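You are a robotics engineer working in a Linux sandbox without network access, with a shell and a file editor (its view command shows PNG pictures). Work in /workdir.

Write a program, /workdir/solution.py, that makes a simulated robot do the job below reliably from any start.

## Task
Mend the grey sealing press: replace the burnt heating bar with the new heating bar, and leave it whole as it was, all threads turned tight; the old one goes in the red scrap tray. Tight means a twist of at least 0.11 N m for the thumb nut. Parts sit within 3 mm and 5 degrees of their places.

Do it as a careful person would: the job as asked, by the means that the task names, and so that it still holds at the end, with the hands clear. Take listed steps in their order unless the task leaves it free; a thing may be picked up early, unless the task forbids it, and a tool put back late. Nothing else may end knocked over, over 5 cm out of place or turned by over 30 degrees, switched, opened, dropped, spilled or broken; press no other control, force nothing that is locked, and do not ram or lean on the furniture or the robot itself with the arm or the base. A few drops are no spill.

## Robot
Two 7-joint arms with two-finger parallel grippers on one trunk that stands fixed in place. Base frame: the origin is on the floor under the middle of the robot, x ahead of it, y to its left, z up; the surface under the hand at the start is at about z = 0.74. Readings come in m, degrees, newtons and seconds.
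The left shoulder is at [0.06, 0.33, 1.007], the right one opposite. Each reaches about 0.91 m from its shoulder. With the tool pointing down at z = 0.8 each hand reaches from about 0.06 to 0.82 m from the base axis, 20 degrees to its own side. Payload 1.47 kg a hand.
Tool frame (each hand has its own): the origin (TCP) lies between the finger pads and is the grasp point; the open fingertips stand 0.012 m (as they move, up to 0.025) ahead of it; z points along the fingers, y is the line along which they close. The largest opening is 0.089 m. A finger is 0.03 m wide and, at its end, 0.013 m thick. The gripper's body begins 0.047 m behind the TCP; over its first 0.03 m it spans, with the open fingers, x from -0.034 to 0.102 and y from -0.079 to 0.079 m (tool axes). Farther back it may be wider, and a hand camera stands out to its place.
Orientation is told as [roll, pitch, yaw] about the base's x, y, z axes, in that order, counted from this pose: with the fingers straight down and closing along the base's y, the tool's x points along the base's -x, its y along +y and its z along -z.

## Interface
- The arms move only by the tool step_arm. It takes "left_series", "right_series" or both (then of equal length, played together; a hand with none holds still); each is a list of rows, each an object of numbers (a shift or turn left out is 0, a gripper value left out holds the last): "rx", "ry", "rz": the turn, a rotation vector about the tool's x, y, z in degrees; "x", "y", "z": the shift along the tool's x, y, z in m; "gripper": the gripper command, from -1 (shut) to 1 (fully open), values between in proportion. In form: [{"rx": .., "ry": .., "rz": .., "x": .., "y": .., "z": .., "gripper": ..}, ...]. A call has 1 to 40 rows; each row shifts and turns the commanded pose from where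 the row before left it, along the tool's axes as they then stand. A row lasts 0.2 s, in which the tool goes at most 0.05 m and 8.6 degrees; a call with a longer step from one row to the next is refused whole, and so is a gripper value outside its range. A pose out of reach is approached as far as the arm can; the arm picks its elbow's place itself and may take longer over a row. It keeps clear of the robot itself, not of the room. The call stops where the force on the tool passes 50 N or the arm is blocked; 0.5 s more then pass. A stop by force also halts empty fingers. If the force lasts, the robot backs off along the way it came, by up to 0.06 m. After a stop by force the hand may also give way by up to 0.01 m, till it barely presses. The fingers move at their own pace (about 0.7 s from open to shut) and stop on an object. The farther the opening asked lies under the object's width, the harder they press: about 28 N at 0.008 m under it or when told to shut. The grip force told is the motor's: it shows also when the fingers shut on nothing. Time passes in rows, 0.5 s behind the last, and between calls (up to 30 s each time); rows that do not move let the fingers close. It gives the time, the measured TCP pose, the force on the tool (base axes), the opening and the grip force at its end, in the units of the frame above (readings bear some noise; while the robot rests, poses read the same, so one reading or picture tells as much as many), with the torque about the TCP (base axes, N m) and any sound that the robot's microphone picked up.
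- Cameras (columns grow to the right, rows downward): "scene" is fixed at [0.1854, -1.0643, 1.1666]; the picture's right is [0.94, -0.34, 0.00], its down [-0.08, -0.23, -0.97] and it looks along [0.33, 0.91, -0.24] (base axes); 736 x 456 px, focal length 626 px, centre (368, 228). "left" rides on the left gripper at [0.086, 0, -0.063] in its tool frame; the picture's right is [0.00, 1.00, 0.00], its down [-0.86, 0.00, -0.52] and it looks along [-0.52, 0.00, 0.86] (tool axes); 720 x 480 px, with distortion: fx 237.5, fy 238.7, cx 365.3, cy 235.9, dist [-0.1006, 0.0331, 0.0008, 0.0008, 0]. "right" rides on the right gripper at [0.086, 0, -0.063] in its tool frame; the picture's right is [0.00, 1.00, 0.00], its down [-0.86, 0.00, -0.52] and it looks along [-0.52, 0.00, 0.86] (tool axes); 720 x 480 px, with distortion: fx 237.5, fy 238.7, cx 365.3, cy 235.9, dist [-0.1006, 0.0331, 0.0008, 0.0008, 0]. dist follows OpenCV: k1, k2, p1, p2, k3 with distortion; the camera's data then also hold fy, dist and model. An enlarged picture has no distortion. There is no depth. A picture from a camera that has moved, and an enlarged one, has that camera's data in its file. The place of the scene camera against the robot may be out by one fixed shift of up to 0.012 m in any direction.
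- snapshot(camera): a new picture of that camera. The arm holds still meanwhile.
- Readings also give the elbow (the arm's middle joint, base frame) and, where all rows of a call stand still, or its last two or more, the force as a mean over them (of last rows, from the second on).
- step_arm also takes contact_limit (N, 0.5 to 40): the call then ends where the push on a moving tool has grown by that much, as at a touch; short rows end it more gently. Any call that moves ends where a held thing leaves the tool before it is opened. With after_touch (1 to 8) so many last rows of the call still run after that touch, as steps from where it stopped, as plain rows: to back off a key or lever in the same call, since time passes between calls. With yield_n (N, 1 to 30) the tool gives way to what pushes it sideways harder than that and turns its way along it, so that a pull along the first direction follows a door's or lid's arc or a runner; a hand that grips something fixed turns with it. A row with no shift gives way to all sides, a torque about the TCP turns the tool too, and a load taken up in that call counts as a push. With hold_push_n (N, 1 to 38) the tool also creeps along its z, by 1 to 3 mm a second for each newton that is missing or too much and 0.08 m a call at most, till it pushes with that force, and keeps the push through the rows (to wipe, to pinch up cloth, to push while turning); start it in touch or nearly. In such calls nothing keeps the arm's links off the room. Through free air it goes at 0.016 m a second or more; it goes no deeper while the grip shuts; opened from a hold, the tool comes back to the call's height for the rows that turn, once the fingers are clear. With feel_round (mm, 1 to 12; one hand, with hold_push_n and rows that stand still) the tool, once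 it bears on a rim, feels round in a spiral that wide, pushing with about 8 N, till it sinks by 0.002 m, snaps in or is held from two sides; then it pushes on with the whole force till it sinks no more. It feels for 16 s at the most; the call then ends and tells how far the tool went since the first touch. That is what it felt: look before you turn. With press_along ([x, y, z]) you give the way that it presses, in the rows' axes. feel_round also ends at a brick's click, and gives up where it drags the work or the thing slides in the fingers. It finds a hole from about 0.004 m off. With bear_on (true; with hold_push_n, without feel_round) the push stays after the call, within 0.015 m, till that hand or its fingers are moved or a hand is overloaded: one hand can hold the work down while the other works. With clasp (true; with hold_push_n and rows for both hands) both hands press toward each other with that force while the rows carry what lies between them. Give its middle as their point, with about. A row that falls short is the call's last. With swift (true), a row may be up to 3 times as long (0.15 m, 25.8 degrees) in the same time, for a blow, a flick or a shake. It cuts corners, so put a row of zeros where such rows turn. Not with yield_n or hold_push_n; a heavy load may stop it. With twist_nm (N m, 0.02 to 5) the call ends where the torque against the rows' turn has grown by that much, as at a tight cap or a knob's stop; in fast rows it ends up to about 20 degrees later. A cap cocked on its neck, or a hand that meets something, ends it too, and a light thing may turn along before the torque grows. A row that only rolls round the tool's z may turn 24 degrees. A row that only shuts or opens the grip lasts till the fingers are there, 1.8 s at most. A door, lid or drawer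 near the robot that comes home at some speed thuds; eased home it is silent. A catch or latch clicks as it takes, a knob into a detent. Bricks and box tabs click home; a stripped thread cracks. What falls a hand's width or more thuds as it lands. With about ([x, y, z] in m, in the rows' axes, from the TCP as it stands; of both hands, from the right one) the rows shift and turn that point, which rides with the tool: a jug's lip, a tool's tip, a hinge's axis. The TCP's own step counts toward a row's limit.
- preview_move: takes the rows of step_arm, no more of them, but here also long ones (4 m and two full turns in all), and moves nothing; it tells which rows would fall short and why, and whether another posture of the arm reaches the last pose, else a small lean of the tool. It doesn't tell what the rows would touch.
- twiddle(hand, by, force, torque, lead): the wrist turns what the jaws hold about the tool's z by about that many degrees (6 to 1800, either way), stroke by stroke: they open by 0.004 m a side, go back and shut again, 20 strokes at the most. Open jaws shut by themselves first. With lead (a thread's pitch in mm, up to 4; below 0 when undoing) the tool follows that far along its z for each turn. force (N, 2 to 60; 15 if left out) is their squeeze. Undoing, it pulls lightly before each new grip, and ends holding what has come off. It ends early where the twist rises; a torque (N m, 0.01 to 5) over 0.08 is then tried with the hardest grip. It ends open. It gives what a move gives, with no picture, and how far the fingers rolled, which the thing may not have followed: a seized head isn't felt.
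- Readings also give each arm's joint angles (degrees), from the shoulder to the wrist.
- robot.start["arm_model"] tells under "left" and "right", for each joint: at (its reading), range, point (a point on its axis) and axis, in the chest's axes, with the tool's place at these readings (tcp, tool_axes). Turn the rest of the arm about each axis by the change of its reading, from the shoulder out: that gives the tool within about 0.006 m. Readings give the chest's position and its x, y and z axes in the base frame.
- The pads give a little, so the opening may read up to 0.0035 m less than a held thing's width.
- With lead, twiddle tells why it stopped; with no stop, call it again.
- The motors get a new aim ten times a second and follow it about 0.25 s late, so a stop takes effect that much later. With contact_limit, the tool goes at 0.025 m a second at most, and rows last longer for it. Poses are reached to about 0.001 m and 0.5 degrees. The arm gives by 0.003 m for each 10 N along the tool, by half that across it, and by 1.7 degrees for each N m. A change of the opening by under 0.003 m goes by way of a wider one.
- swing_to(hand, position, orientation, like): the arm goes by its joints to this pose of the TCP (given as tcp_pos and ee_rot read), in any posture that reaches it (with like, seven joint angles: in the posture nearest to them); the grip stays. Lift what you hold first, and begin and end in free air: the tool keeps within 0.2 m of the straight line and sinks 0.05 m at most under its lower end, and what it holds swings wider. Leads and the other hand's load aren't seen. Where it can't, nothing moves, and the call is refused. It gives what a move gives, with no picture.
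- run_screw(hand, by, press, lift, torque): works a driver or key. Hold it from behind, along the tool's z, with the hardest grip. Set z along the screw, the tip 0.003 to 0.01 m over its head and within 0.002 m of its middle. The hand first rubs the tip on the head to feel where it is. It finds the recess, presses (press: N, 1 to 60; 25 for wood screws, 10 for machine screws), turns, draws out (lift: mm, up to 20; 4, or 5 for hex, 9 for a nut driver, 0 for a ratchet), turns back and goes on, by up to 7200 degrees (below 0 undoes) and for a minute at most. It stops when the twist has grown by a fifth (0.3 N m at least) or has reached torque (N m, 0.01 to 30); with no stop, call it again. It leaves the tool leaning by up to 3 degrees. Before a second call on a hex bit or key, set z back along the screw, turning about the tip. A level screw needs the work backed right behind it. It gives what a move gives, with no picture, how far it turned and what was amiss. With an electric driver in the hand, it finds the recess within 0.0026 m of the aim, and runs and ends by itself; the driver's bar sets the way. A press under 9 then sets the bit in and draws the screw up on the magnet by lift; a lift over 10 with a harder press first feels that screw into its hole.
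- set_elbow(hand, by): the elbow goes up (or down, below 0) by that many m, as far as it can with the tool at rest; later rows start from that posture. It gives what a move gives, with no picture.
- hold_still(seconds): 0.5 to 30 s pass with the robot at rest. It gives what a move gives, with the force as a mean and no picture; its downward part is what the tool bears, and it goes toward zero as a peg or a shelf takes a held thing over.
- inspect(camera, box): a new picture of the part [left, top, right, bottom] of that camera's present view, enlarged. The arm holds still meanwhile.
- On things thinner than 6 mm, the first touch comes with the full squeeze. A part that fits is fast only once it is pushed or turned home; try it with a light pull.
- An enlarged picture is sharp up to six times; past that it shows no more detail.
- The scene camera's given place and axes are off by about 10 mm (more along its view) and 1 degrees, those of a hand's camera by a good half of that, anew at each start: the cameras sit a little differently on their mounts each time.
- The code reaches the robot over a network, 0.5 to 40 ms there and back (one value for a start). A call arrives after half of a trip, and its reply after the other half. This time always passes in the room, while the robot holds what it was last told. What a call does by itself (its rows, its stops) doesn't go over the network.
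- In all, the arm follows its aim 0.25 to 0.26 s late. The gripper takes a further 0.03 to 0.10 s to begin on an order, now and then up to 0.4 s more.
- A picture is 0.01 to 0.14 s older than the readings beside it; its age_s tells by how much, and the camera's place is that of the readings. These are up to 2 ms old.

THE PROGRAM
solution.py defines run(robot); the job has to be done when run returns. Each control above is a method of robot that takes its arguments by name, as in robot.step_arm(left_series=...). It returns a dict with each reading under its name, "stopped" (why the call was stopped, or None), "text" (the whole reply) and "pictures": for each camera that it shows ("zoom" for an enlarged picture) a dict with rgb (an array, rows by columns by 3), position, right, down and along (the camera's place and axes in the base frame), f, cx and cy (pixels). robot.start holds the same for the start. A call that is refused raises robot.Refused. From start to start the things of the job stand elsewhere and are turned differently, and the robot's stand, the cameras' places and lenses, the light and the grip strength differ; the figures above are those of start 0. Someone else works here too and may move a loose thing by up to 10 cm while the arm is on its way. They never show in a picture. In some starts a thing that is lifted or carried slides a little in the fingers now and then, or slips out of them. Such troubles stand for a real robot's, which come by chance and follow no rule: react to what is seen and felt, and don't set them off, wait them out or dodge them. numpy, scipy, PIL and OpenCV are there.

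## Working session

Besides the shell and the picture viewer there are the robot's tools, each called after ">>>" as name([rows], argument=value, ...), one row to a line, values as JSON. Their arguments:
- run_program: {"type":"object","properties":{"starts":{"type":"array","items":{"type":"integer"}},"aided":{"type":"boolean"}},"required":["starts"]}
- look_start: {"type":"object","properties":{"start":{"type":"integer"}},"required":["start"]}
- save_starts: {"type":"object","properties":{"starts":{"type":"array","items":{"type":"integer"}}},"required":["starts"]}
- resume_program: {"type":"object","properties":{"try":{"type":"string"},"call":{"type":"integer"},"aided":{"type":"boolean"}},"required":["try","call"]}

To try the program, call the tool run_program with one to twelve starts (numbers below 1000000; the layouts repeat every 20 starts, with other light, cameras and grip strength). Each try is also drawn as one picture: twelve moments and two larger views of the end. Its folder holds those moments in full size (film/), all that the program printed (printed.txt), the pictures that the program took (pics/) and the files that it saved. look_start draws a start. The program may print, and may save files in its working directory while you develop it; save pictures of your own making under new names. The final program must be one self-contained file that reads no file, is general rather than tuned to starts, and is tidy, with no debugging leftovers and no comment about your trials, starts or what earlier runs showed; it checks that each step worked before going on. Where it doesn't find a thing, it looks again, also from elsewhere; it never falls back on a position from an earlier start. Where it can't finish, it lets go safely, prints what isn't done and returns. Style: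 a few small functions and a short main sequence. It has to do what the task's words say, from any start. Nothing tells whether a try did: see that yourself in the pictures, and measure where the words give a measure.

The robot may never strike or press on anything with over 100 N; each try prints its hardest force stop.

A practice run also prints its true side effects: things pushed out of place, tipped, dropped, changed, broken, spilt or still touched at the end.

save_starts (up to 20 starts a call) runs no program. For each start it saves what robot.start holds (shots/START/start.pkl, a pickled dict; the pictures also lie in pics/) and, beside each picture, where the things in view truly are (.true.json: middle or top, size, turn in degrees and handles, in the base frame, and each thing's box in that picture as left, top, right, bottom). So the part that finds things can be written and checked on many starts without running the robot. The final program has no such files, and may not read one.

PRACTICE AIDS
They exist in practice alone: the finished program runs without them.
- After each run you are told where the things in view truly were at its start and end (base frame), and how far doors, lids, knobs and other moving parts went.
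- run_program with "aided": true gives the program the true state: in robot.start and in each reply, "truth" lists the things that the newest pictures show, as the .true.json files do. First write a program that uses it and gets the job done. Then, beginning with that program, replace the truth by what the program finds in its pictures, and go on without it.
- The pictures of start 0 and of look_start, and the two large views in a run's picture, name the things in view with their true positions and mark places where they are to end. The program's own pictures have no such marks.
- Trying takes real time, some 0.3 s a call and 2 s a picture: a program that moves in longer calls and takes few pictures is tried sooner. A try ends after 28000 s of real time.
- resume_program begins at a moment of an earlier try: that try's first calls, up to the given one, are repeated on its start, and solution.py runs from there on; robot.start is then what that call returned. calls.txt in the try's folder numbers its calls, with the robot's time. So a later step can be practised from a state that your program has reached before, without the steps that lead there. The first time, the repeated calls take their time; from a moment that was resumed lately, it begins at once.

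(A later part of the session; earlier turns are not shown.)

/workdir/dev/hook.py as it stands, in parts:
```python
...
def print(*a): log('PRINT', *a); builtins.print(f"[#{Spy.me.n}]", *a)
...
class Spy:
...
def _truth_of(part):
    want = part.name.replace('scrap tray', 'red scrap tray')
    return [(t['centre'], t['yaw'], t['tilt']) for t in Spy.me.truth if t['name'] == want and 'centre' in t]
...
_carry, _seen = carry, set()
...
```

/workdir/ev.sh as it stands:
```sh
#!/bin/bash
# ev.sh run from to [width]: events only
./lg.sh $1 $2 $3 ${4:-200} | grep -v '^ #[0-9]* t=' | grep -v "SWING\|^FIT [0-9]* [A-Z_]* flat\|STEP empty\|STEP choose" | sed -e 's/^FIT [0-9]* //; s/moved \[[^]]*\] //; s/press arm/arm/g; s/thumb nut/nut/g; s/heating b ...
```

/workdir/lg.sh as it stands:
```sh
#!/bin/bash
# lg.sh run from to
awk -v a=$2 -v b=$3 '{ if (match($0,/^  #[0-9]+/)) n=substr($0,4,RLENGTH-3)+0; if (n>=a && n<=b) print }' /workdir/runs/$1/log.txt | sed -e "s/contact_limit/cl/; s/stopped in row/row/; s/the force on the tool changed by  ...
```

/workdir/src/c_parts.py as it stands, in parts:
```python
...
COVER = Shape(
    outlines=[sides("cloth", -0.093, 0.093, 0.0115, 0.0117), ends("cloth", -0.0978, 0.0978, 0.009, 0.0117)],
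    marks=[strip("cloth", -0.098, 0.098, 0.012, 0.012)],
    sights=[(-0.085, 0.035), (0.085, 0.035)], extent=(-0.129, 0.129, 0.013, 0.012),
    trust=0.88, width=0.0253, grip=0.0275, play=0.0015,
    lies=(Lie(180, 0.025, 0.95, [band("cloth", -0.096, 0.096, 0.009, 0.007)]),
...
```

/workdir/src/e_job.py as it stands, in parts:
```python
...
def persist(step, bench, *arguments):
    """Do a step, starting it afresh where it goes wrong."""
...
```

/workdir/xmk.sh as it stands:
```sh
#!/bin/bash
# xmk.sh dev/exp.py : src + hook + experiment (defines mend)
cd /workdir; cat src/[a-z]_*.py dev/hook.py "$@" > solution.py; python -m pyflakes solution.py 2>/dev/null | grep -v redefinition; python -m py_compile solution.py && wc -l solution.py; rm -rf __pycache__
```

>>> resume_program(try="033_start253", call=246, aided=true)

```text
start 253: the program ran to its end; ended at 375 s after 8 calls; force stops 0; side effects: none; picture: runs/034_start253/film.png
truly, at the start (base frame, m): grey press body middle [0.618, -0.053, 0.789], turned -97.0 degrees; new heating bar middle [0.523, 0.215, 0.756], turned -125.0 degrees; cloth cover middle [0.619, -0.074, 0.798], turned -97.0 degrees; press arm middle [0.621, -0.059, 0.827], turned -97.0 degrees; thumb nut middle [0.634, 0.041, 0.803], turned -97.0 degrees; thumb nut middle [0.605, -0.189, 0.803], turned -97.0 degrees; scrap tray top [0.437, -0.089, 0.744], turned -89.0 degrees; yellow sample cone middle [0.437, 0.365, 0.806], turned -90.0 degrees; blue sample cone middle [0.513, 0.365, 0.806], turned -90.0 degrees; red scrap tray middle [0.437, -0.089, 0.751], turned -89.0 degrees; card rest middle [0.523, 0.215, 0.746], turned -125.0 degrees; red sample cone middle [0.589, 0.365, 0.806], turned -90.0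 degrees; cone carrier middle [0.551, 0.365, 0.782], turned -90.0 degrees; green t-shirt middle [0.406, -0.535, 0.762]; green sample cone middle [0.665, 0.365, 0.806], turned -90.0 degrees; red checked tea towel middle [0.643, -0.517, 0.759]
truly, at the end (base frame, m): grey press body middle [0.619, -0.054, 0.789], turned -97.0 degrees; new heating bar middle [0.523, 0.215, 0.756], turned -125.0 degrees; cloth cover middle [0.62, -0.074, 0.798], turned -97.0 degrees; press arm middle [0.582, -0.361, 0.762], turned -5.0 degrees; thumb nut middle [0.634, 0.041, 0.803], turned -97.0 degrees; thumb nut middle [0.518, -0.197, 0.748], turned 174.0 degrees; scrap tray top [0.433, -0.09, 0.744], turned -90.0 degrees; yellow sample cone middle [0.437, 0.365, 0.806], turned -90.0 degrees; blue sample cone middle [0.513, 0.365, 0.806], turned -90.0 degrees; toothpick pot middle [0.426, 0.52, 0.769], turned -90.0 degrees; green t-shirt middle [0.406, -0.535, 0.762]; red sample cone middle [0.589, 0.365, 0.806], turned -90.0 degrees; cone carrier middle [0.551, 0.365, 0.782], turned -90.0 degrees; green sample cone middle [0.665, 0.365, 0.806], turned -90.0 degrees; stand plinth middle [0.587, 0.58, 0.752], turned -90.0 degrees; red checked tea towel middle [0.643, -0.517, 0.759]
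[#0] start [-153.1  -25.   173.    94.   176.4  -55.1 -137.6] [ 497.4 -188.8  901.5] [  0.5   8.5 160.2]
[#3] end [ -19.3  -30.4   -2.   129.8   -0.8   80.7 -140.9] [ 360.  -449.9 1059.8] [  0.1   0.2 -60. ]
[#3] The press is mended, and the burnt bar is in the scrap tray.
```

```bash
cd /workdir/dev; cat > x8.py <<'E'

DROP = {'thumb nut': 1.0}
CAP = 900
def mend(bench):
    persist(look_round, bench); persist(move, bench, bench.arm); persist(look_again, bench)
    nut = bench.nuts[int(Spy.me.rng.random() < 0.35)]; parking = nut.parking
    for k in range(2):
        _seen.clear(); nut.parking = parking
        persist(move, bench, nut); print('parked', _truth_of(nut))
        nut.parking, bench.press.shape = None, COVER
        persist(move, bench, nut); print('seated', _truth_of(nut))
E
cd ..; ./xmk.sh dev/x8.py
```

```text
1495 solution.py
```

>>> run_program(starts=[272,273,275,276,277,264,268,270], aided=true)

```text
start 272: the program crashed; ended at 1164 s after 901 calls; force stops 0; side effects: cover nut1 on the floor; picture: runs/035_start272/film.png
truly, at the start (base frame, m): grey press body middle [0.586, 0.072, 0.789], turned -107.0 degrees; new heating bar middle [0.399, -0.007, 0.756], turned -92.0 degrees; cloth cover middle [0.584, 0.051, 0.798], turned -107.0 degrees; press arm middle [0.588, 0.066, 0.827], turned -107.0 degrees; thumb nut middle [0.617, 0.162, 0.803], turned -107.0 degrees; thumb nut middle [0.551, -0.06, 0.803], turned -107.0 degrees; scrap tray top [0.58, -0.211, 0.744], turned 172.0 degrees; yellow sample cone middle [0.437, 0.315, 0.806], turned -90.0 degrees; blue sample cone middle [0.513, 0.315, 0.806], turned -90.0 degrees; red sample cone middle [0.589, 0.315, 0.806], turned -90.0 degrees; red scrap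 tray middle [0.58, -0.211, 0.751], turned 172.0 degrees; card rest middle [0.399, -0.007, 0.746], turned -92.0 degrees; cone carrier middle [0.551, 0.315, 0.782], turned -90.0 degrees; green sample cone middle [0.665, 0.315, 0.806], turned -90.0 degrees; toothpick pot middle [0.426, 0.47, 0.769], turned -90.0 degrees
truly, at the end (base frame, m): grey press body middle [0.586, 0.071, 0.789], turned -107.0 degrees; new heating bar middle [0.399, -0.007, 0.756], turned -92.0 degrees; cloth cover middle [0.584, 0.051, 0.798], turned -107.0 degrees; press arm middle [0.574, -0.412, 0.762], turned -5.0 degrees; thumb nut middle [0.617, 0.162, 0.803], turned -107.0 degrees; thumb nut middle [-0.075, -1.514, 0.012], turned -91.0 degrees; scrap tray top [0.58, -0.213, 0.744], turned 173.0 degrees; card rest middle [0.399, -0.007, 0.746], turned -92.0 degrees; red scrap tray middle [0.58, -0.213, 0.751], turned 173.0 degrees; yellow sample cone middle [0.437, 0.315, 0.806], turned -90.0 degrees; toothpick pot middle [0.426, 0.47, 0.769], turned -90.0 degrees; blue sample cone middle [0.513, 0.315, 0.806], turned -90.0 degrees; red sample cone middle [0.589, 0.315, 0.806], turned -90.0 degrees; cone carrier middle [0.551, 0.315, 0.782], turned -90.0 degrees; stand plinth middle [0.587, 0.53, 0.752], turned -90.0 degrees; green sample cone middle [0.665, 0.315, 0.806], turned -90.0 degrees
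[#156] INJECTED DROP after row 8
[#157] the thumb nut slipped out of the right hand; trying again
[#169] parked [([0.617, 0.162, 0.803], -107.0, 0), ([0.484, -0.096, 0.748], -59.0, 0)]
[#197] INJECTED DROP after row 5
[#198] the thumb nut slipped out of the right hand; trying again
[#439] the thumb nut is not to be found; trying again
[#684] the thumb nut is not to be found; trying again
Traceback (most recent call last):
  File "solution.py", line 1482, in run
    try: _run(s)
         ~~~~^^^
  File "solution.py", line 1379, in run
    mend(bench)
    ~~~~^^^^^^^
  File "solution.py", line 1495, in mend
    persist(move, bench, nut); print('seated', _truth_of(nut))
    ~~~~~~~^^^^^^^^^^^^^^^^^^
  File "solution.py", line 1308, in persist
    return step(bench, *arguments)
  File "solution.py", line 1459, in g
    r = f(*a, **k)
  File "solution.py", line 1262, in move
    hand = locate(bench, part, bench.hands, part.goal())
  File "solution.py", line 940, in locate
    guess, lie = peer(bench, hand, part, guess)
                 ~~~~^^^^^^^^^^^^^^^^^^^^^^^^^^
  File "solution.py", line 1459, in g
    r = f(*a, **k)
  File "solution.py", line 921, in peer
    views = look(bench, hand, shape, guess, [(0, shape.extent[1] + 0.03)], places)
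  File "solution.py", line 900, in look
    views += hand.close_views(shape, frame, sights)
             ~~~~~~~~~~~~~~~~^^^^^^^^^^^^^^^^^^^^^^
  File "solution.py", line 702, in close_views
    views.append(self.view([*(middle - half), *(middle + half)]))
                 ~~~~~~~~~^^^^^^^^^^^^^^^^^^^^^^^^^^^^^^^^^^^^^^
  File "solution.py", line 682, in view
    view = View(self.picture(box), self.pose @ self.mount, self.tint)
                ~~~~~~~~~~~~^^^^^
  File "solution.py", line 661, in picture
    picture = self.robot.inspect(camera=self.side, box=[int(side) for side in box])["pictures"]["zoom"]
              ~~~~~~~~~~~~~~~~~~^^^^^^^^^^^^^^^^^^^^^^^^^^^^^^^^^^^^^^^^^^^^^^^^^^^
  File "solution.py", line 1400, in call
    if s.n > CAP: raise RuntimeError('call cap')
                  ^^^^^^^^^^^^^^^^^^^^^^^^^^^^^^
RuntimeError: call cap

start 273: the program ran to its end; ended at 765 s after 581 calls; force stops 0; side effects: none; picture: runs/035_start273/film.png
truly, at the start (base frame, m): grey press body middle [0.618, -0.053, 0.789], turned -97.0 degrees; new heating bar middle [0.523, 0.215, 0.756], turned -125.0 degrees; cloth cover middle [0.619, -0.074, 0.798], turned -97.0 degrees; press arm middle [0.621, -0.059, 0.827], turned -97.0 degrees; thumb nut middle [0.634, 0.041, 0.803], turned -97.0 degrees; thumb nut middle [0.605, -0.189, 0.803], turned -97.0 degrees; scrap tray top [0.437, -0.089, 0.744], turned -89.0 degrees; yellow sample cone middle [0.437, 0.365, 0.806], turned -90.0 degrees; blue sample cone middle [0.513, 0.365, 0.806], turned -90.0 degrees; card rest middle [0.523, 0.215, 0.746], turned -125.0 degrees; red sample cone middle [0.589, 0.365, 0.806], turned -90.0 degrees; red scrap tray middle [0.437, -0.089, 0.751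], turned -89.0 degrees; cone carrier middle [0.551, 0.365, 0.782], turned -90.0 degrees; green sample cone middle [0.665, 0.365, 0.806], turned -90.0 degrees; toothpick pot middle [0.426, 0.52, 0.769], turned -90.0 degrees; green t-shirt middle [0.406, -0.535, 0.762]
truly, at the end (base frame, m): grey press body middle [0.617, -0.054, 0.789], turned -97.0 degrees; new heating bar middle [0.523, 0.215, 0.756], turned -125.0 degrees; cloth cover middle [0.619, -0.074, 0.798], turned -97.0 degrees; press arm middle [0.583, -0.362, 0.762], turned -5.0 degrees; thumb nut middle [0.634, 0.041, 0.803], turned -97.0 degrees; thumb nut middle [0.604, -0.189, 0.808], turned -81.0 degrees; scrap tray top [0.434, -0.088, 0.744], turned -88.0 degrees; yellow sample cone middle [0.437, 0.365, 0.806], turned -90.0 degrees; blue sample cone middle [0.513, 0.365, 0.806], turned -90.0 degrees; toothpick pot middle [0.426, 0.52, 0.769], turned -90.0 degrees; green t-shirt middle [0.406, -0.535, 0.762]; red sample cone middle [0.589, 0.365, 0.806], turned -90.0 degrees; cone carrier middle [0.551, 0.365, 0.782], turned -90.0 degrees; green sample cone middle [0.665, 0.365, 0.806], turned -90.0 degrees; stand plinth middle [0.587, 0.58, 0.752], turned -90.0 degrees; red checked tea towel middle [0.643, -0.517, 0.759]
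[#152] INJECTED DROP after row 6
[#153] the thumb nut slipped out of the right hand; trying again
[#229] parked [([0.634, 0.041, 0.803], -97.0, 0), ([0.525, -0.09, 0.748], 151.0, 0)]
[#256] the fingers missed the thumb nut; trying again
[#301] INJECTED DROP after row 5
[#302] the thumb nut slipped out of the right hand; trying again
[#367] seated [([0.634, 0.041, 0.803], -97.0, 0), ([0.604, -0.189, 0.808], 143.0, 0)]
[#389] INJECTED DROP after row 2
[#390] the thumb nut slipped out of the right hand; trying again
[#497] parked [([0.634, 0.041, 0.803], -97.0, 0), ([0.522, -0.091, 0.748], -90.0, 0)]
[#525] INJECTED DROP after row 2
[#526] the thumb nut slipped out of the right hand; trying again
[#578] seated [([0.634, 0.041, 0.803], -97.0, 0), ([0.604, -0.189, 0.808], -81.0, 0)]
[#578] The press is mended, and the burnt bar is in the scrap tray.

start 275: the program ran to its end; ended at 768 s after 582 calls; force stops 0; side effects: none; picture: runs/035_start275/film.png
truly, at the start (base frame, m): grey press body middle [0.535, 0.07, 0.789], turned -98.0 degrees; new heating bar middle [0.358, 0.16, 0.756], turned -80.0 degrees; cloth cover middle [0.536, 0.05, 0.798], turned -98.0 degrees; press arm middle [0.538, 0.064, 0.827], turned -98.0 degrees; thumb nut middle [0.553, 0.164, 0.803], turned -98.0 degrees; thumb nut middle [0.52, -0.065, 0.803], turned -98.0 degrees; scrap tray top [0.385, -0.085, 0.744], turned -87.0 degrees; yellow sample cone middle [0.387, 0.365, 0.806], turned -90.0 degrees; blue sample cone middle [0.463, 0.365, 0.806], turned -90.0 degrees; red sample cone middle [0.539, 0.365, 0.806], turned -90.0 degrees; red scrap tray middle [0.385, -0.085, 0.751], turned -87.0 degrees; cone carrier middle [0.501, 0.365, 0.782], turned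 -90.0 degrees; card rest middle [0.358, 0.16, 0.746], turned -80.0 degrees; green sample cone middle [0.615, 0.365, 0.806], turned -90.0 degrees; toothpick pot middle [0.376, 0.52, 0.769], turned -90.0 degrees
truly, at the end (base frame, m): grey press body middle [0.533, 0.071, 0.789], turned -97.0 degrees; new heating bar middle [0.358, 0.16, 0.756], turned -80.0 degrees; cloth cover middle [0.535, 0.05, 0.798], turned -97.0 degrees; press arm middle [0.522, -0.363, 0.762], turned -5.0 degrees; thumb nut middle [0.55, 0.165, 0.808], turned 57.0 degrees; thumb nut middle [0.52, -0.065, 0.803], turned -97.0 degrees; scrap tray top [0.385, -0.085, 0.744], turned -87.0 degrees; yellow sample cone middle [0.387, 0.365, 0.806], turned -90.0 degrees; blue sample cone middle [0.463, 0.365, 0.806], turned -90.0 degrees; toothpick pot middle [0.376, 0.52, 0.769], turned -90.0 degrees; red sample cone middle [0.539, 0.365, 0.806], turned -90.0 degrees; green t-shirt middle [0.356, -0.535, 0.762]; cone carrier middle [0.501, 0.365, 0.782], turned -90.0 degrees; green sample cone middle [0.615, 0.365, 0.806], turned -90.0 degrees; stand plinth middle [0.537, 0.58, 0.752], turned -90.0 degrees; red checked tea towel middle [0.593, -0.517, 0.759]
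[#151] INJECTED DROP after row 6
[#152] the thumb nut slipped out of the left hand; trying again
[#252] parked [([0.439, 0.148, 0.748], 161.0, 0), ([0.52, -0.065, 0.803], -98.0, 0)]
[#280] INJECTED DROP after row 9
[#281] the thumb nut slipped out of the left hand; trying again
[#367] seated [([0.55, 0.165, 0.808], 139.0, 0), ([0.52, -0.065, 0.803], -97.0, 0)]
[#390] INJECTED DROP after row 3
[#391] the thumb nut slipped out of the left hand; trying again
[#497] parked [([0.421, 0.164, 0.748], 50.0, 0), ([0.52, -0.065, 0.803], -97.0, 0)]
[#526] INJECTED DROP after row 1
[#527] the thumb nut slipped out of the left hand; trying again
[#578] seated [([0.55, 0.165, 0.808], 57.0, 0), ([0.52, -0.065, 0.803], -97.0, 0)]
[#578] The press is mended, and the burnt bar is in the scrap tray.

start 276: the program ran to its end; ended at 633 s after 472 calls; force stops 0; side effects: none; picture: runs/035_start276/film.png
truly, at the start (base frame, m): grey press body middle [0.551, -0.082, 0.789], turned -73.0 degrees; new heating bar middle [0.371, 0.13, 0.756], turned -101.0 degrees; cloth cover middle [0.561, -0.1, 0.798], turned -73.0 degrees; press arm middle [0.557, -0.085, 0.827], turned -73.0 degrees; thumb nut middle [0.526, 0.011, 0.803], turned -73.0 degrees; thumb nut middle [0.596, -0.21, 0.803], turned -73.0 degrees; scrap tray top [0.381, -0.155, 0.744], turned -90.0 degrees; blue sample cone middle [0.463, 0.315, 0.806], turned -90.0 degrees; red sample cone middle [0.539, 0.315, 0.806], turned -90.0 degrees; yellow sample cone middle [0.387, 0.315, 0.806], turned -90.0 degrees; card rest middle [0.371, 0.13, 0.746], turned -101.0 degrees; green sample cone middle [0.615, 0.315, 0.806], turned -90.0 degrees; cone carrier middle [0.501, 0.315, 0.782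], turned -90.0 degrees; red scrap tray middle [0.381, -0.155, 0.751], turned -90.0 degrees; leaflet middle [0.775, -0.021, 0.873], turned -89.0 degrees; toothpick pot middle [0.376, 0.47, 0.769], turned -90.0 degrees
truly, at the end (base frame, m): grey press body middle [0.551, -0.081, 0.789], turned -73.0 degrees; new heating bar middle [0.371, 0.13, 0.756], turned -101.0 degrees; cloth cover middle [0.561, -0.099, 0.798], turned -73.0 degrees; press arm middle [0.539, -0.41, 0.762], turned -5.0 degrees; thumb nut middle [0.526, 0.011, 0.808], turned -3.0 degrees; thumb nut middle [0.596, -0.21, 0.803], turned -72.0 degrees; scrap tray top [0.381, -0.155, 0.744], turned -90.0 degrees; yellow sample cone middle [0.387, 0.321, 0.806], turned -91.0 degrees; blue sample cone middle [0.463, 0.319, 0.806], turned -91.0 degrees; toothpick pot middle [0.376, 0.47, 0.769], turned -90.0 degrees; red sample cone middle [0.539, 0.318, 0.806], turned -91.0 degrees; green t-shirt middle [0.356, -0.585, 0.762]; cone carrier middle [0.501, 0.318, 0.782], turned -91.0 degrees; stand plinth middle [0.537, 0.53, 0.752], turned -90.0 degrees; green sample cone middle [0.615, 0.316, 0.806], turned -91.0 degrees; red checked tea towel middle [0.593, -0.567, 0.759]
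[#155] INJECTED DROP after row 8
[#156] the thumb nut slipped out of the left hand; trying again
[#198] parked [([0.612, 0.146, 0.748], -41.0, 0), ([0.596, -0.21, 0.803], -73.0, 0)]
[#226] INJECTED DROP after row 7
[#227] the thumb nut slipped out of the left hand; trying again
[#278] seated [([0.526, 0.011, 0.808], -26.0, 0), ([0.596, -0.21, 0.803], -73.0, 0)]
[#302] INJECTED DROP after row 13
[#303] the thumb nut slipped out of the left hand; trying again
[#326] parked [([0.606, 0.137, 0.748], -26.0, 0), ([0.596, -0.21, 0.803], -73.0, 0)]
[#354] INJECTED DROP after row 2
[#355] the thumb nut slipped out of the left hand; trying again
[#469] seated [([0.526, 0.011, 0.808], -3.0, 0), ([0.596, -0.21, 0.803], -72.0, 0)]
[#469] The press is mended, and the burnt bar is in the scrap tray.

start 277: the program ran to its end; ended at 667 s after 507 calls; force stops 0; side effects: none; picture: runs/035_start277/film.png
truly, at the start (base frame, m): grey press body middle [0.62, -0.036, 0.789], turned -87.0 degrees; new heating bar middle [0.393, 0.1, 0.756], turned -84.0 degrees; cloth cover middle [0.625, -0.056, 0.798], turned -87.0 degrees; press arm middle [0.624, -0.041, 0.827], turned -87.0 degrees; thumb nut middle [0.619, 0.06, 0.803], turned -87.0 degrees; thumb nut middle [0.631, -0.172, 0.803], turned -87.0 degrees; scrap tray top [0.496, -0.097, 0.744], turned 91.0 degrees; red scrap tray middle [0.496, -0.097, 0.751], turned 91.0 degrees; card rest middle [0.393, 0.1, 0.746], turned -84.0 degrees; yellow sample cone middle [0.387, 0.365, 0.806], turned -90.0 degrees; blue sample cone middle [0.463, 0.365, 0.806], turned -90.0 degrees; red sample cone middle [0.539, 0.365, 0.806], turned -90.0 degrees; cone carrier middle [0.501, 0.365, 0.782], turned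 -90.0 degrees; green sample cone middle [0.615, 0.365, 0.806], turned -90.0 degrees
truly, at the end (base frame, m): grey press body middle [0.619, -0.036, 0.789], turned -87.0 degrees; new heating bar middle [0.393, 0.1, 0.756], turned -84.0 degrees; cloth cover middle [0.624, -0.056, 0.798], turned -87.0 degrees; press arm middle [0.564, -0.364, 0.762], turned -5.0 degrees; thumb nut middle [0.619, 0.06, 0.803], turned -87.0 degrees; thumb nut middle [0.63, -0.172, 0.808], turned -154.0 degrees; scrap tray top [0.496, -0.097, 0.744], turned 91.0 degrees; yellow sample cone middle [0.387, 0.365, 0.806], turned -90.0 degrees; blue sample cone middle [0.463, 0.365, 0.806], turned -90.0 degrees; toothpick pot middle [0.376, 0.52, 0.769], turned -90.0 degrees; red sample cone middle [0.539, 0.365, 0.806], turned -90.0 degrees; green t-shirt middle [0.356, -0.535, 0.762]; cone carrier middle [0.501, 0.365, 0.782], turned -90.0 degrees; green sample cone middle [0.615, 0.365, 0.806], turned -90.0 degrees; stand plinth middle [0.537, 0.58, 0.752], turned -90.0 degrees; red checked tea towel middle [0.593, -0.517, 0.759]
[#153] INJECTED DROP after row 22
[#154] the thumb nut slipped out of the right hand; trying again
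[#198] parked [([0.619, 0.06, 0.803], -87.0, 0), ([0.608, -0.244, 0.748], -93.0, 0)]
[#228] INJECTED DROP after row 1
[#229] the thumb nut slipped out of the right hand; trying again
[#279] seated [([0.619, 0.06, 0.803], -87.0, 0), ([0.63, -0.172, 0.808], -96.0, 0)]
[#302] INJECTED DROP after row 23
[#303] the thumb nut slipped out of the right hand; trying again
[#334] parked [([0.619, 0.06, 0.803], -87.0, 0), ([0.608, -0.246, 0.748], -145.0, 0)]
[#362] INJECTED DROP after row 5
[#363] the thumb nut slipped out of the right hand; trying again
[#503] seated [([0.619, 0.06, 0.803], -87.0, 0), ([0.63, -0.172, 0.808], -154.0, 0)]
[#503] The press is mended, and the burnt bar is in the scrap tray.

start 264: the program ran to its end; ended at 1221 s after 896 calls; force stops 0; side effects: none; picture: runs/035_start264/film.png
truly, at the start (base frame, m): grey press body middle [0.612, 0.032, 0.789], turned -88.0 degrees; new heating bar middle [0.491, 0.153, 0.756], turned -75.0 degrees; cloth cover middle [0.616, 0.012, 0.798], turned -88.0 degrees; press arm middle [0.616, 0.027, 0.827], turned -88.0 degrees; thumb nut middle [0.612, 0.128, 0.803], turned -88.0 degrees; thumb nut middle [0.621, -0.104, 0.803], turned -88.0 degrees; scrap tray top [0.434, -0.154, 0.744], turned -90.0 degrees; yellow sample cone middle [0.437, 0.315, 0.806], turned -90.0 degrees; blue sample cone middle [0.513, 0.315, 0.806], turned -90.0 degrees; red sample cone middle [0.589, 0.315, 0.806], turned -90.0 degrees; card rest middle [0.491, 0.153, 0.746], turned -75.0 degrees; cone carrier middle [0.551, 0.315, 0.782], turned -90.0 degrees; red scrap tray middle [0.434, -0.154, 0.751], turned -90.0 degrees; green sample cone middle [0.665, 0.315, 0.806], turned -90.0 degrees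; toothpick pot middle [0.426, 0.47, 0.769], turned -90.0 degrees
truly, at the end (base frame, m): grey press body middle [0.612, 0.032, 0.789], turned -88.0 degrees; new heating bar middle [0.481, 0.151, 0.756], turned -84.0 degrees; cloth cover middle [0.617, 0.012, 0.798], turned -88.0 degrees; press arm middle [0.584, -0.409, 0.762], turned -5.0 degrees; thumb nut middle [0.516, 0.255, 0.751], turned -72.0 degrees; thumb nut middle [0.621, -0.104, 0.803], turned -88.0 degrees; scrap tray top [0.434, -0.154, 0.744], turned -90.0 degrees; yellow sample cone middle [0.437, 0.315, 0.806], turned -90.0 degrees; toothpick pot middle [0.426, 0.47, 0.769], turned -90.0 degrees; blue sample cone middle [0.513, 0.315, 0.806], turned -90.0 degrees; green t-shirt middle [0.406, -0.585, 0.762]; red sample cone middle [0.589, 0.315, 0.806], turned -90.0 degrees; cone carrier middle [0.551, 0.315, 0.782], turned -90.0 degrees; stand plinth middle [0.587, 0.53, 0.752], turned -90.0 degrees; green sample cone middle [0.665, 0.315, 0.806], turned -90.0 degrees; red checked tea towel middle [0.643, -0.567, 0.759]
[#164] INJECTED DROP after row 11
[#165] the thumb nut slipped out of the left hand; trying again
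[#269] parked [([0.477, 0.021, 0.748], 133.0, 0), ([0.621, -0.104, 0.803], -87.0, 0)]
[#296] the fingers missed the thumb nut; trying again
[#347] INJECTED DROP after row 8
[#348] the thumb nut slipped out of the left hand; trying again
[#403] the fingers missed the thumb nut; trying again
[#528] seated [([0.611, 0.128, 0.808], -78.0, 0), ([0.621, -0.104, 0.803], -88.0, 0)]
[#552] INJECTED DROP after row 6
[#553] the thumb nut slipped out of the left hand; trying again
[#628] parked [([0.479, 0.019, 0.748], -60.0, 0), ([0.621, -0.104, 0.803], -88.0, 0)]
[#658] INJECTED DROP after row 11
[#659] the thumb nut slipped out of the left hand; trying again
[#735] the fingers met something on their way; trying again
[#759] the fingers met something on their way; trying again
[#787] the fingers missed the thumb nut; trying again
[#813] the fingers missed the thumb nut; trying again
[#839] the fingers met something on their way; trying again
[#866] the fingers missed the thumb nut; trying again
[#891] The press is not mended: the fingers missed the thumb nut.

start 268: the program ran to its end; ended at 690 s after 521 calls; force stops 0; side effects: none; picture: runs/035_start268/film.png
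truly, at the start (base frame, m): grey press body middle [0.594, 0.074, 0.789], turned -75.0 degrees; new heating bar middle [0.433, 0.285, 0.756], turned -112.0 degrees; cloth cover middle [0.603, 0.056, 0.798], turned -75.0 degrees; press arm middle [0.599, 0.07, 0.827], turned -75.0 degrees; thumb nut middle [0.573, 0.168, 0.803], turned -75.0 degrees; thumb nut middle [0.633, -0.056, 0.803], turned -75.0 degrees; scrap tray top [0.432, 0.001, 0.744], turned -98.0 degrees; red scrap tray middle [0.432, 0.001, 0.751], turned -98.0 degrees; card rest middle [0.433, 0.285, 0.746], turned -112.0 degrees; yellow sample cone middle [0.437, 0.465, 0.806], turned -90.0 degrees; blue sample cone middle [0.513, 0.465, 0.806], turned -90.0 degrees; red sample cone middle [0.589, 0.465, 0.806], turned -90.0 degrees; cone carrier middle [0.551, 0.465, 0.782], turned -90.0 degrees; green sample cone middle [0.665, 0.465, 0.806], turned -90.0 degrees; green t-shirt middle [0.406, -0.435, 0.762]
truly, at the end (base frame, m): grey press body middle [0.593, 0.073, 0.789], turned -75.0 degrees; new heating bar middle [0.433, 0.285, 0.756], turned -112.0 degrees; cloth cover middle [0.602, 0.055, 0.798], turned -75.0 degrees; press arm middle [0.583, -0.261, 0.762], turned -5.0 degrees; thumb nut middle [0.573, 0.167, 0.803], turned -75.0 degrees; thumb nut middle [0.632, -0.057, 0.808], turned 44.0 degrees; scrap tray top [0.432, 0.001, 0.744], turned -98.0 degrees; yellow sample cone middle [0.437, 0.465, 0.806], turned -90.0 degrees; blue sample cone middle [0.513, 0.465, 0.806], turned -90.0 degrees; green t-shirt middle [0.406, -0.435, 0.762]; red sample cone middle [0.589, 0.465, 0.806], turned -90.0 degrees; cone carrier middle [0.551, 0.465, 0.782], turned -90.0 degrees;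 toothpick pot middle [0.426, 0.62, 0.769], turned -90.0 degrees; card rest middle [0.433, 0.285, 0.746], turned -112.0 degrees; green sample cone middle [0.665, 0.465, 0.806], turned -90.0 degrees; red checked tea towel middle [0.643, -0.417, 0.759]
[#156] INJECTED DROP after row 15
[#157] the thumb nut slipped out of the right hand; trying again
[#191] parked [([0.573, 0.168, 0.803], -75.0, 0), ([0.612, -0.143, 0.748], -69.0, 0)]
[#220] INJECTED DROP after row 5
[#221] the thumb nut slipped out of the right hand; trying again
[#287] seated [([0.573, 0.168, 0.803], -75.0, 0), ([0.632, -0.057, 0.808], -53.0, 0)]
[#308] INJECTED DROP after row 7
[#309] the thumb nut slipped out of the right hand; trying again
[#419] parked [([0.573, 0.167, 0.803], -75.0, 0), ([0.582, -0.145, 0.748], 35.0, 0)]
[#448] INJECTED DROP after row 8
[#449] the thumb nut slipped out of the right hand; trying again
[#518] seated [([0.573, 0.167, 0.803], -75.0, 0), ([0.632, -0.057, 0.808], 44.0, 0)]
[#518] The press is mended, and the burnt bar is in the scrap tray.

start 270: the program ran to its end; ended at 927 s after 663 calls; force stops 0; side effects: none; picture: runs/035_start270/film.png
truly, at the start (base frame, m): grey press body middle [0.541, -0.009, 0.789], turned -88.0 degrees; new heating bar middle [0.378, 0.194, 0.756], turned -103.0 degrees; cloth cover middle [0.545, -0.029, 0.798], turned -88.0 degrees; press arm middle [0.545, -0.014, 0.827], turned -88.0 degrees; thumb nut middle [0.542, 0.087, 0.803], turned -88.0 degrees; thumb nut middle [0.548, -0.145, 0.803], turned -88.0 degrees; scrap tray top [0.399, -0.106, 0.744], turned -82.0 degrees; blue sample cone middle [0.463, 0.365, 0.806], turned -90.0 degrees; yellow sample cone middle [0.387, 0.365, 0.806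], turned -90.0 degrees; card rest middle [0.378, 0.194, 0.746], turned -103.0 degrees; red scrap tray middle [0.399, -0.106, 0.751], turned -82.0 degrees; red sample cone middle [0.539, 0.365, 0.806], turned -90.0 degrees; cone carrier middle [0.501, 0.365, 0.782], turned -90.0 degrees; green sample cone middle [0.615, 0.365, 0.806], turned -90.0 degrees; leaflet middle [0.749, -0.009, 0.873], turned -79.0 degrees; green t-shirt middle [0.356, -0.535, 0.762]
truly, at the end (base frame, m): grey press body middle [0.539, -0.009, 0.789], turned -89.0 degrees; new heating bar middle [0.378, 0.194, 0.756], turned -103.0 degrees; cloth cover middle [0.543, -0.029, 0.798], turned -89.0 degrees; press arm middle [0.531, -0.362, 0.762], turned -5.0 degrees; thumb nut middle [0.542, 0.087, 0.803], turned -89.0 degrees; thumb nut middle [0.545, -0.145, 0.808], turned 29.0 degrees; scrap tray top [0.399, -0.106, 0.744], turned -82.0 degrees; yellow sample cone middle [0.387, 0.365, 0.806], turned -90.0 degrees; blue sample cone middle [0.463, 0.365, 0.806], turned -90.0 degrees; toothpick pot middle [0.376, 0.52, 0.769], turned -90.0 degrees; red sample cone middle [0.539, 0.365, 0.806], turned -90.0 degrees; green t-shirt middle [0.356, -0.535, 0.762]; cone carrier middle [0.501, 0.365, 0.782], turned -90.0 degrees; green sample cone middle [0.615, 0.365, 0.806], turned -90.0 degrees; stand plinth middle [0.537, 0.58, 0.752], turned -90.0 degrees; red checked tea towel middle [0.593, -0.517, 0.759]
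[#162] INJECTED DROP after row 8
[#163] the thumb nut slipped out of the right hand; trying again
[#273] parked [([0.542, 0.087, 0.803], -89.0, 0), ([0.515, -0.247, 0.748], -74.0, 0)]
[#302] INJECTED DROP after row 1
[#303] the thumb nut slipped out of the right hand; trying again
[#353] seated [([0.542, 0.087, 0.803], -89.0, 0), ([0.546, -0.145, 0.808], -62.0, 0)]
[#372] INJECTED DROP after row 2
[#373] the thumb nut slipped out of the right hand; trying again
[#514] parked [([0.542, 0.087, 0.803], -89.0, 0), ([0.523, -0.246, 0.748], -113.0, 0)]
[#544] INJECTED DROP after row 7
[#545] the thumb nut slipped out of the right hand; trying again
[#660] seated [([0.542, 0.087, 0.803], -89.0, 0), ([0.545, -0.145, 0.808], 29.0, 0)]
[#660] The press is mended, and the burnt bar is in the scrap tray.
```

```bash
cd /workdir; ./lg.sh 035_start272 188 215 220 | cut -c1-220; ./ev.sh 035_start272 215 260 200 | grep -v "^HOME" | head -20
```

```text
 #190 t=281.6 r 4 p=[0.4854 -0.0965 0.8999] r=[-0.1 -0.1 -105.5] F=[-0.3 1. 0.] Tz=0.0 w=0.0888 q=[-6.1 9.1 36.1] 
 #191 t=282.7 r 1 g p=[0.4846 -0.0961 0.8999] r=[-0.1 -0.1 -105.5] F=[0.4 1.1 -0.5] Tz=0.01 w=0.0368 q=[-6.1 8.9 36.2] 
 #192 t=287.4 r 11 {'cl': 10} p=[0.4845 -0.0955 0.7962] r=[-0.1 -0.2 -105.6] F=[0.1 -0.7 0.3] Tz=-0.01 w=0.0368 q=[-4.1 21.7 33.6] 
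 #193 t=288.1 r 1 p=[0.4844 -0.0955 0.7964] r=[-0.1 -0.2 -105.5] F=[-0.2 0.6 0.2] Tz=-0.02 w=0.0368 q=[-4.2 21.7 33.6] 
 #194 t=290.0 r 7 {'cl': 6} p=[0.4849 -0.0965 0.7713] r=[-0.1 -0.2 -105.6] F=[-0.4 -1. -0.4] Tz=-0.03 w=0.0368 q=[-2.5 25. 31.3] 
 #195 t=290.9 r 1 g p=[0.4847 -0.0963 0.7713] r=[-0.1 -0.2 -105.6] F=[0. 0.8 0.2] Tz=-0.02 w=0.0223 q=[-2.5 25. 31.3] 
 #196 t=292.8 r 7 {'cl': 14} p=[0.4837 -0.0956 0.792] r=[-0.1 -0.2 -105.6] F=[0. 0.5 -0.9] Tz=0.0 w=0.0223 q=[-3.8 22.1 33.1] 
STEP put #196 t=292.8 ['right', '[551.1 -59.6 800.] [-0. -0. 73.4]']
PRINT INJECTED DROP after row 5
 #198 t=295.8 r 1 g p=[0.5113 -0.0814 0.8514] r=[0. 0.1 -103.7] F=[-0.8 0.2 0.] Tz=-0.03 w=0.0001 q=[-4.5 20.2 35.6] ['heard: thud, thud']
PRINT the thumb nut slipped out of the right hand; trying again
 #199 t=296.5 l 1 g p=[0.3601 0.4493 1.0597] r=[-0.1 0. 60.1] F=[0. -0.4 0.5] Tz=0.01 w=0.0886 q=[-23.3 -30.6 1.1] 
 #200 t=297.6 r 1 g p=[0.5113 -0.0814 0.8514] r=[0. 0.1 -103.7] F=[0.6 -0.9 -0.4] Tz=-0.05 w=0.0247 q=[-4.5 20.2 35.6] 
 #201 t=299.0 r 4 p=[0.511 -0.0814 0.8993] r=[0. 0.1 -103.8] F=[0.5 0.4 0.5] Tz=0.0 w=0.0247 q=[-5.8 15.5 37.2] 
 #202 t=300.1 r 1 g p=[0.5111 -0.0814 0.8993] r=[0. 0.1 -103.8] F=[0.1 -0.3 0.2] Tz=-0.02 w=0.089 q=[-5.8 15.5 37.2] 
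STEP move #202 t=300.1 ['thumb nut [511.4 -80.9 820.1] [0.1 -0. 1.3]']
 #203 t=301.5 r 4 p=[0.4629 -0.1471 0.899] r=[0.1 -0.1 -78.9] F=[0.7 0. 0.2] Tz=0.02 w=0.089 q=[-14.4 -0.5 38.8] 
 #206 t=303.4 r 2 p=[0.5223 -0.1354 0.8995] r=[0. -0.1 -79.] F=[-0.3 0.3 1.] Tz=0.0 w=0.089 q=[-12.5 12.7 37.3] 
FIT 39 NUT loose [511.2 -84.5 820.] [0.1 -0. 1.3] moved [-0.3 -3.6 -0.1] agree [0.0] [([0.617, 0.162, 0.803], -107.0, 0), ([-0.075, -1.514, 0.012], -91.0, 90)]
FIT 40 NUT loose [512. -83.8 819.9] [0.1 -0. 1.3] moved [0.5 -2.9 -0.2] agree [0.0] [([0.617, 0.162, 0.803], -107.0, 0), ([-0.075, -1.514, 0.012], -91.0, 90)]
FIT 41 NUT loose [516. -85.3 820.2] [0.1 -0. 1.3] moved [4.5 -4.5 0.1] agree [0.0] [([0.617, 0.162, 0.803], -107.0, 0), ([-0.075, -1.514, 0.012], -91.0, 90)]
 #209 t=307.5 r 12 p=[0.5195 -0.2 1.0794] r=[0.1 0.1 0.1] F=[-0.1 0.6 0.1] Tz=0.0 w=0.089 q=[-17.3 -0.2 32.9] 
 #211 t=311.2 l 10 p=[0.5209 0.2007 1.0796] r=[0.1 0.2 -0.2] F=[-1.1 0.4 -0.4] Tz=-0.02 w=0.0886 q=[-0.4 0.2 16.2] 
SEARCH thumb nut [38, 39] 0.43 None [558 -28 800] 0 | 0.25 None [368 240 740] 0 | 0.16 None [622 234 795] 0
 #215 t=314.9 l 10 p=[0.3598 0.45 1.0603] r=[-0.2 0. 60.2] F=[0.7 0.3 0.] Tz=0.03 w=0.0886 q=[-22.9 -30.6 0.7] 
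NUT loose [558.9 -30.3 796.3] [-0. -0.3 0.] agree [0.28] [([0.617, 0.162, 0.803], -107.0, 0), ([-0.075, -1.514, 0.012], -91.0, 90)]
NUT loose [558.7 -30.7 793.8] [-0. -0.2 0.] agree [0.34] [([0.617, 0.162, 0.803], -107.0, 0), ([-0.075, -1.514, 0.012], -91.0, 90)]
NUT loose [558.7 -30.7 793.8] [-0. -0.1 0.] agree [0.34] [([0.617, 0.162, 0.803], -107.0, 0), ([-0.075, -1.514, 0.012], -91.0, 90)]
SEARCH nut [38, 39] 0.37 None [570 10 800] 0 | 0.25 None [368 240 740] 0 | 0.16 None [622 234 795] 0
NUT loose [571.2 10.7 799.1] [-0.1 -0.2 0.] agree [0.28] [([0.617, 0.162, 0.803], -107.0, 0), ([-0.075, -1.514, 0.012], -91.0, 90)]
NUT loose [571. 10.1 797.] [-0. -0.2 0.] agree [0.23] [([0.617, 0.162, 0.803], -107.0, 0), ([-0.075, -1.514, 0.012], -91.0, 90)]
NUT loose [571.2 10.7 796.7] [-0.1 -0.1 0.] agree [0.23] [([0.617, 0.162, 0.803], -107.0, 0), ([-0.075, -1.514, 0.012], -91.0, 90)]
SEARCH nut [38, 39] 0.29 90 [556 -22 804] 0 | 0.26 90 [414 -38 752] 0 | 0.26 180 [558 -26 804] 0
STEP peer #227 t=325.4 ['right', 'nut [511.4 -80.9 820.1] [0.1 -0. 1.3]', '[556. -22. 804.] [0.]']
PEER [556. -22. 804.] [0.] None [([0.617, 0.162, 0.803], -107.0, 0), ([-0.075, -1.514, 0.012], -91.0, 90)]
SEARCH nut [38, 39] 0.27 90 [566 14 804] 0 | 0.26 90 [414 -38 752] 0 | 0.26 90 [410 -66 740] 0
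STEP peer #236 t=332.5 ['left', 'nut [511.4 -80.9 820.1] [0.1 -0. 1.3]', '[566. 14. 804.] [0.]']
PEER [566. 14. 804.] [0.] None [([0.617, 0.162, 0.803], -107.0, 0), ([-0.075, -1.514, 0.012], -91.0, 90)]
SEARCH nut [38, 39] 0.43 None [558 -28 800] 0 | 0.25 None [368 240 740] 0 | 0.16 None [622 234 795] 0
STEP peer #246 t=344.6 ['right', 'nut [511.4 -80.9 820.1] [0.1 -0. 1.3]', '[558. -28. 800.] [0.]']
PEER [558. -28. 800.] [0.] None [([0.617, 0.162, 0.803], -107.0, 0), ([-0.075, -1.514, 0.012], -91.0, 90)]
SEARCH nut [38, 39] 0.37 None [570 10 800] 0 | 0.25 None [368 240 740] 0 | 0.16 None [622 234 795] 0
STEP peer #256 t=356.5 ['left', 'nut [511.4 -80.9 820.1] [0.1 -0. 1.3]', '[570. 10. 800.] [0.]']
```

```bash
cd /workdir; ./ev.sh 035_start264 655 900 200 | grep -v "^HOME\|^SEARCH\|^NUT" | cut -c1-190; ./lg.sh 035_start264 728 736 | grep t=; ./lg.sh 035_start264 780 788 | grep t=
```

```text
STEP put #657 t=919.6 ['left', '[612.5 128. 800.] [92.1]']
PRINT INJECTED DROP after row 11
PRINT the nut slipped out of the left hand; trying again
STEP move #663 t=928.6 ['nut [599.2 116.5 848.2] [0.1 0. -7.8]']
STEP peer #688 t=954.8 ['left', 'nut [599.2 116.5 848.2] [0.1 0. -7.8]', '[516. 262. 740.] [-10.]']
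PEER [514.7 262.7 740.] [30.7] 180 [([0.516, 0.263, 0.751], -71.0, 90), ([0.621, -0.104, 0.803], -88.0, 0)]
STEP rake #703 t=967.2 ['nut lie 180 [514.7 262.7 740.] [30.7]']
STEP peer #713 t=988.6 ['left', 'nut lie 180 [537.9 222.6 740.] [30.7]', '[537.9 222.6 740.] [30.7]']
PEER [554.5 235.2 740.] [90.] 90 [([0.523, 0.253, 0.751], -65.0, 90), ([0.621, -0.104, 0.803], -88.0, 0)]
STEP pick #728 t=1001.7 ['left', 'nut lie 90 [554.5 235.2 740.] [90.]', '[554.5 237. 772.2] [0. -10. 90.]']
PRINT the fingers met something on their way; trying again
STEP move #739 t=1018.0 ['nut lie 90 [554.5 235.2 740.] [90.]']
STEP peer #739 t=1018.0 ['left', 'nut lie 90 [554.5 235.2 740.] [90.]', '[554.5 235.2 740.] [90.]']
PEER [562.5 234.9 740.] [89.9] 90 [([0.523, 0.253, 0.751], -65.0, 90), ([0.621, -0.104, 0.803], -88.0, 0)]
STEP pick #754 t=1031.6 ['left', 'nut lie 90 [562.5 234.9 740.] [89.9]', '[562.5 236.7 772.2] [0. -10. 89.9]']
PRINT the fingers met something on their way; trying again
STEP move #763 t=1046.6 ['nut lie 90 [562.5 234.9 740.] [89.9]']
STEP peer #763 t=1046.6 ['left', 'nut lie 90 [562.5 234.9 740.] [89.9]', '[562.5 234.9 740.] [89.9]']
PEER [570.6 234.8 740.] [89.8] 90 [([0.516, 0.255, 0.751], -72.0, 90), ([0.621, -0.104, 0.803], -88.0, 0)]
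STEP pick #778 t=1059.5 ['left', 'nut lie 90 [570.6 234.8 740.] [89.8]', '[570.6 236.6 772.2] [-0. -10. 89.8]']
PRINT the fingers missed the nut; trying again
STEP move #791 t=1077.8 ['nut lie 90 [570.6 234.8 740.] [89.8]']
STEP peer #791 t=1077.8 ['left', 'nut lie 90 [570.6 234.8 740.] [89.8]', '[570.6 234.8 740.] [89.8]']
PEER [557.8 235.4 740.] [89.9] 90 [([0.516, 0.255, 0.751], -72.0, 90), ([0.621, -0.104, 0.803], -88.0, 0)]
STEP pick #806 t=1089.4 ['left', 'nut lie 90 [557.8 235.4 740.] [89.9]', '[557.8 229.4 771.5] [89.9]']
PRINT the fingers missed the nut; trying again
STEP move #817 t=1107.5 ['nut lie 90 [557.8 235.4 740.] [89.9]']
STEP peer #817 t=1107.5 ['left', 'nut lie 90 [557.8 235.4 740.] [89.9]', '[557.8 235.4 740.] [89.9]']
PEER [636.7 238.6 740.] [-89.9] 90 [([0.516, 0.255, 0.751], -72.0, 90), ([0.621, -0.104, 0.803], -88.0, 0)]
STEP pick #832 t=1118.8 ['left', 'nut lie 90 [636.7 238.6 740.] [-89.9]', '[636.7 232.6 771.5] [-89.9]']
PRINT the fingers met something on their way; trying again
STEP move #843 t=1140.2 ['nut lie 90 [636.7 238.6 740.] [-89.9]']
STEP peer #843 t=1140.2 ['left', 'nut lie 90 [636.7 238.6 740.] [-89.9]', '[636.7 238.6 740.] [-89.9]']
PEER [691. 235.3 740.] [89.9] 90 [([0.516, 0.255, 0.751], -72.0, 90), ([0.621, -0.104, 0.803], -88.0, 0)]
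STEP pick #858 t=1158.8 ['left', 'nut lie 90 [691. 235.3 740.] [89.9]', '[690. 231.4 771.1] [0. -10. 74.9]']
PRINT the fingers missed the nut; trying again
STEP move #870 t=1178.0 ['nut lie 90 [691. 235.3 740.] [89.9]']
STEP peer #870 t=1178.0 ['left', 'nut lie 90 [691. 235.3 740.] [89.9]', '[691. 235.3 740.] [89.9]']
PEER [734.9 238.7 740.] [-90.1] 90 [([0.516, 0.255, 0.751], -72.0, 90), ([0.621, -0.104, 0.803], -88.0, 0)]
STEP pick #885 t=1190.0 ['left', 'nut lie 90 [734.9 238.7 740.] [-90.1]', '[734.8 227.7 771.5] [-90.1]']
PRINT The press is not mended: the fingers missed the nut.
 #729 t=1003.0 l 2 p=[0.5517 0.2369 0.9005] r=[0.1 -10. 89.9] F=[-1. 0.3 0.3] Tz=-0.02 w=0.0888 q=[-24.2 15.4 41.8] 
 #730 t=1004.1 l 1 g p=[0.5515 0.2366 0.9003] r=[0. -10. 89.9] F=[-0.2 -0.3 0.5] Tz=0.03 w=0.0365 q=[-24.2 15.4 41.8] 
 #731 t=1008.8 l 11 {'cl': 10} p=[0.5566 0.2377 0.7987] r=[0. -10. 89.9] F=[-0.3 -0.7 -0.3] Tz=0.01 w=0.0365 q=[-19.2 27. 35.3] 
 #732 t=1009.5 l 1 p=[0.5565 0.2376 0.799] r=[0. -10. 89.9] F=[0.4 -0.9 0.1] Tz=0.0 w=0.0365 q=[-19.2 27. 35.4] 
 #733 t=1010.2 l 1 p=[0.5554 0.238 0.7977] r=[0. -10. 89.9] F=[-0.1 0.1 -0.2] Tz=0.01 w=0.0365 q=[-19.3 26.9 35.3] 
 #734 t=1011.0 l 1 p=[0.5554 0.2369 0.7981] r=[0. -10. 89.9] F=[-0.2 0.5 -0.3] Tz=0.0 w=0.0365 q=[-19.2 26.9 35.4] 
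 #735 t=1012.7 l 7 {'cl': 6} p=[0.556 0.2368 0.7842] r=[0.1 -10. 89.8] F=[-0.7 -0.9 0.3] Tz=-0.02 w=0.0365 q=[-18.2 28.7 34.1] STOP row 6 (left hand): force
 #736 t=1013.7 l 1 g p=[0.5549 0.2373 0.7842] r=[0.1 -10. 89.8] F=[-0.8 0.3 0.2] Tz=0.0 w=0.0492 q=[-18.3 28.5 34.2] 
 #780 t=1062.1 l 1 g p=[0.5722 0.2361 0.9006] r=[-0.1 -9.9 89.7] F=[0.6 -0.5 0.3] Tz=-0.01 w=0.0364 q=[-15.8 17.8 33.] 
 #781 t=1066.7 l 11 {'cl': 10} p=[0.5704 0.2379 0.7945] r=[0. -9.9 89.7] F=[0.5 0.8 0.1] Tz=-0.01 w=0.0364 q=[-14.2 28.3 29.8] 
 #782 t=1067.4 l 1 p=[0.5701 0.2376 0.795] r=[-0.1 -9.9 89.7] F=[0.1 -0.1 0.5] Tz=-0.04 w=0.0364 q=[-14.2 28.2 29.9] 
 #783 t=1068.2 l 1 p=[0.5711 0.2373 0.7961] r=[-0.1 -9.9 89.7] F=[0.3 -0.3 1.2] Tz=0.02 w=0.0364 q=[-14.2 28.2 29.9] 
 #784 t=1068.9 l 1 p=[0.5709 0.2373 0.7986] r=[-0.1 -9.9 89.7] F=[-0.4 0. -0.5] Tz=0.0 w=0.0364 q=[-14.3 27.9 30.1] 
 #785 t=1069.6 l 1 p=[0.5704 0.2363 0.7975] r=[-0.1 -9.9 89.7] F=[0. 0.5 0.] Tz=0.02 w=0.0364 q=[-14.1 28. 30.] 
 #786 t=1071.6 l 7 {'cl': 6} p=[0.5701 0.2365 0.7728] r=[0. -9.9 89.7] F=[-0.2 0.6 0.1] Tz=-0.02 w=0.0364 q=[-13. 30.9 28.4] 
 #787 t=1072.5 l 1 g p=[0.57 0.2366 0.7737] r=[0. -9.9 90.2] F=[1. 0.3 -0.5] Tz=-0.02 w=0.0001 q=[-13. 30.8 28.4] 
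 #788 t=1073.6 l 1 g p=[0.57 0.2367 0.7737] r=[0. -9.9 90.2] F=[0.1 -0.6 -0.1] Tz=-0.01 w=0.025 q=[-13. 30.8 28.4] 
```

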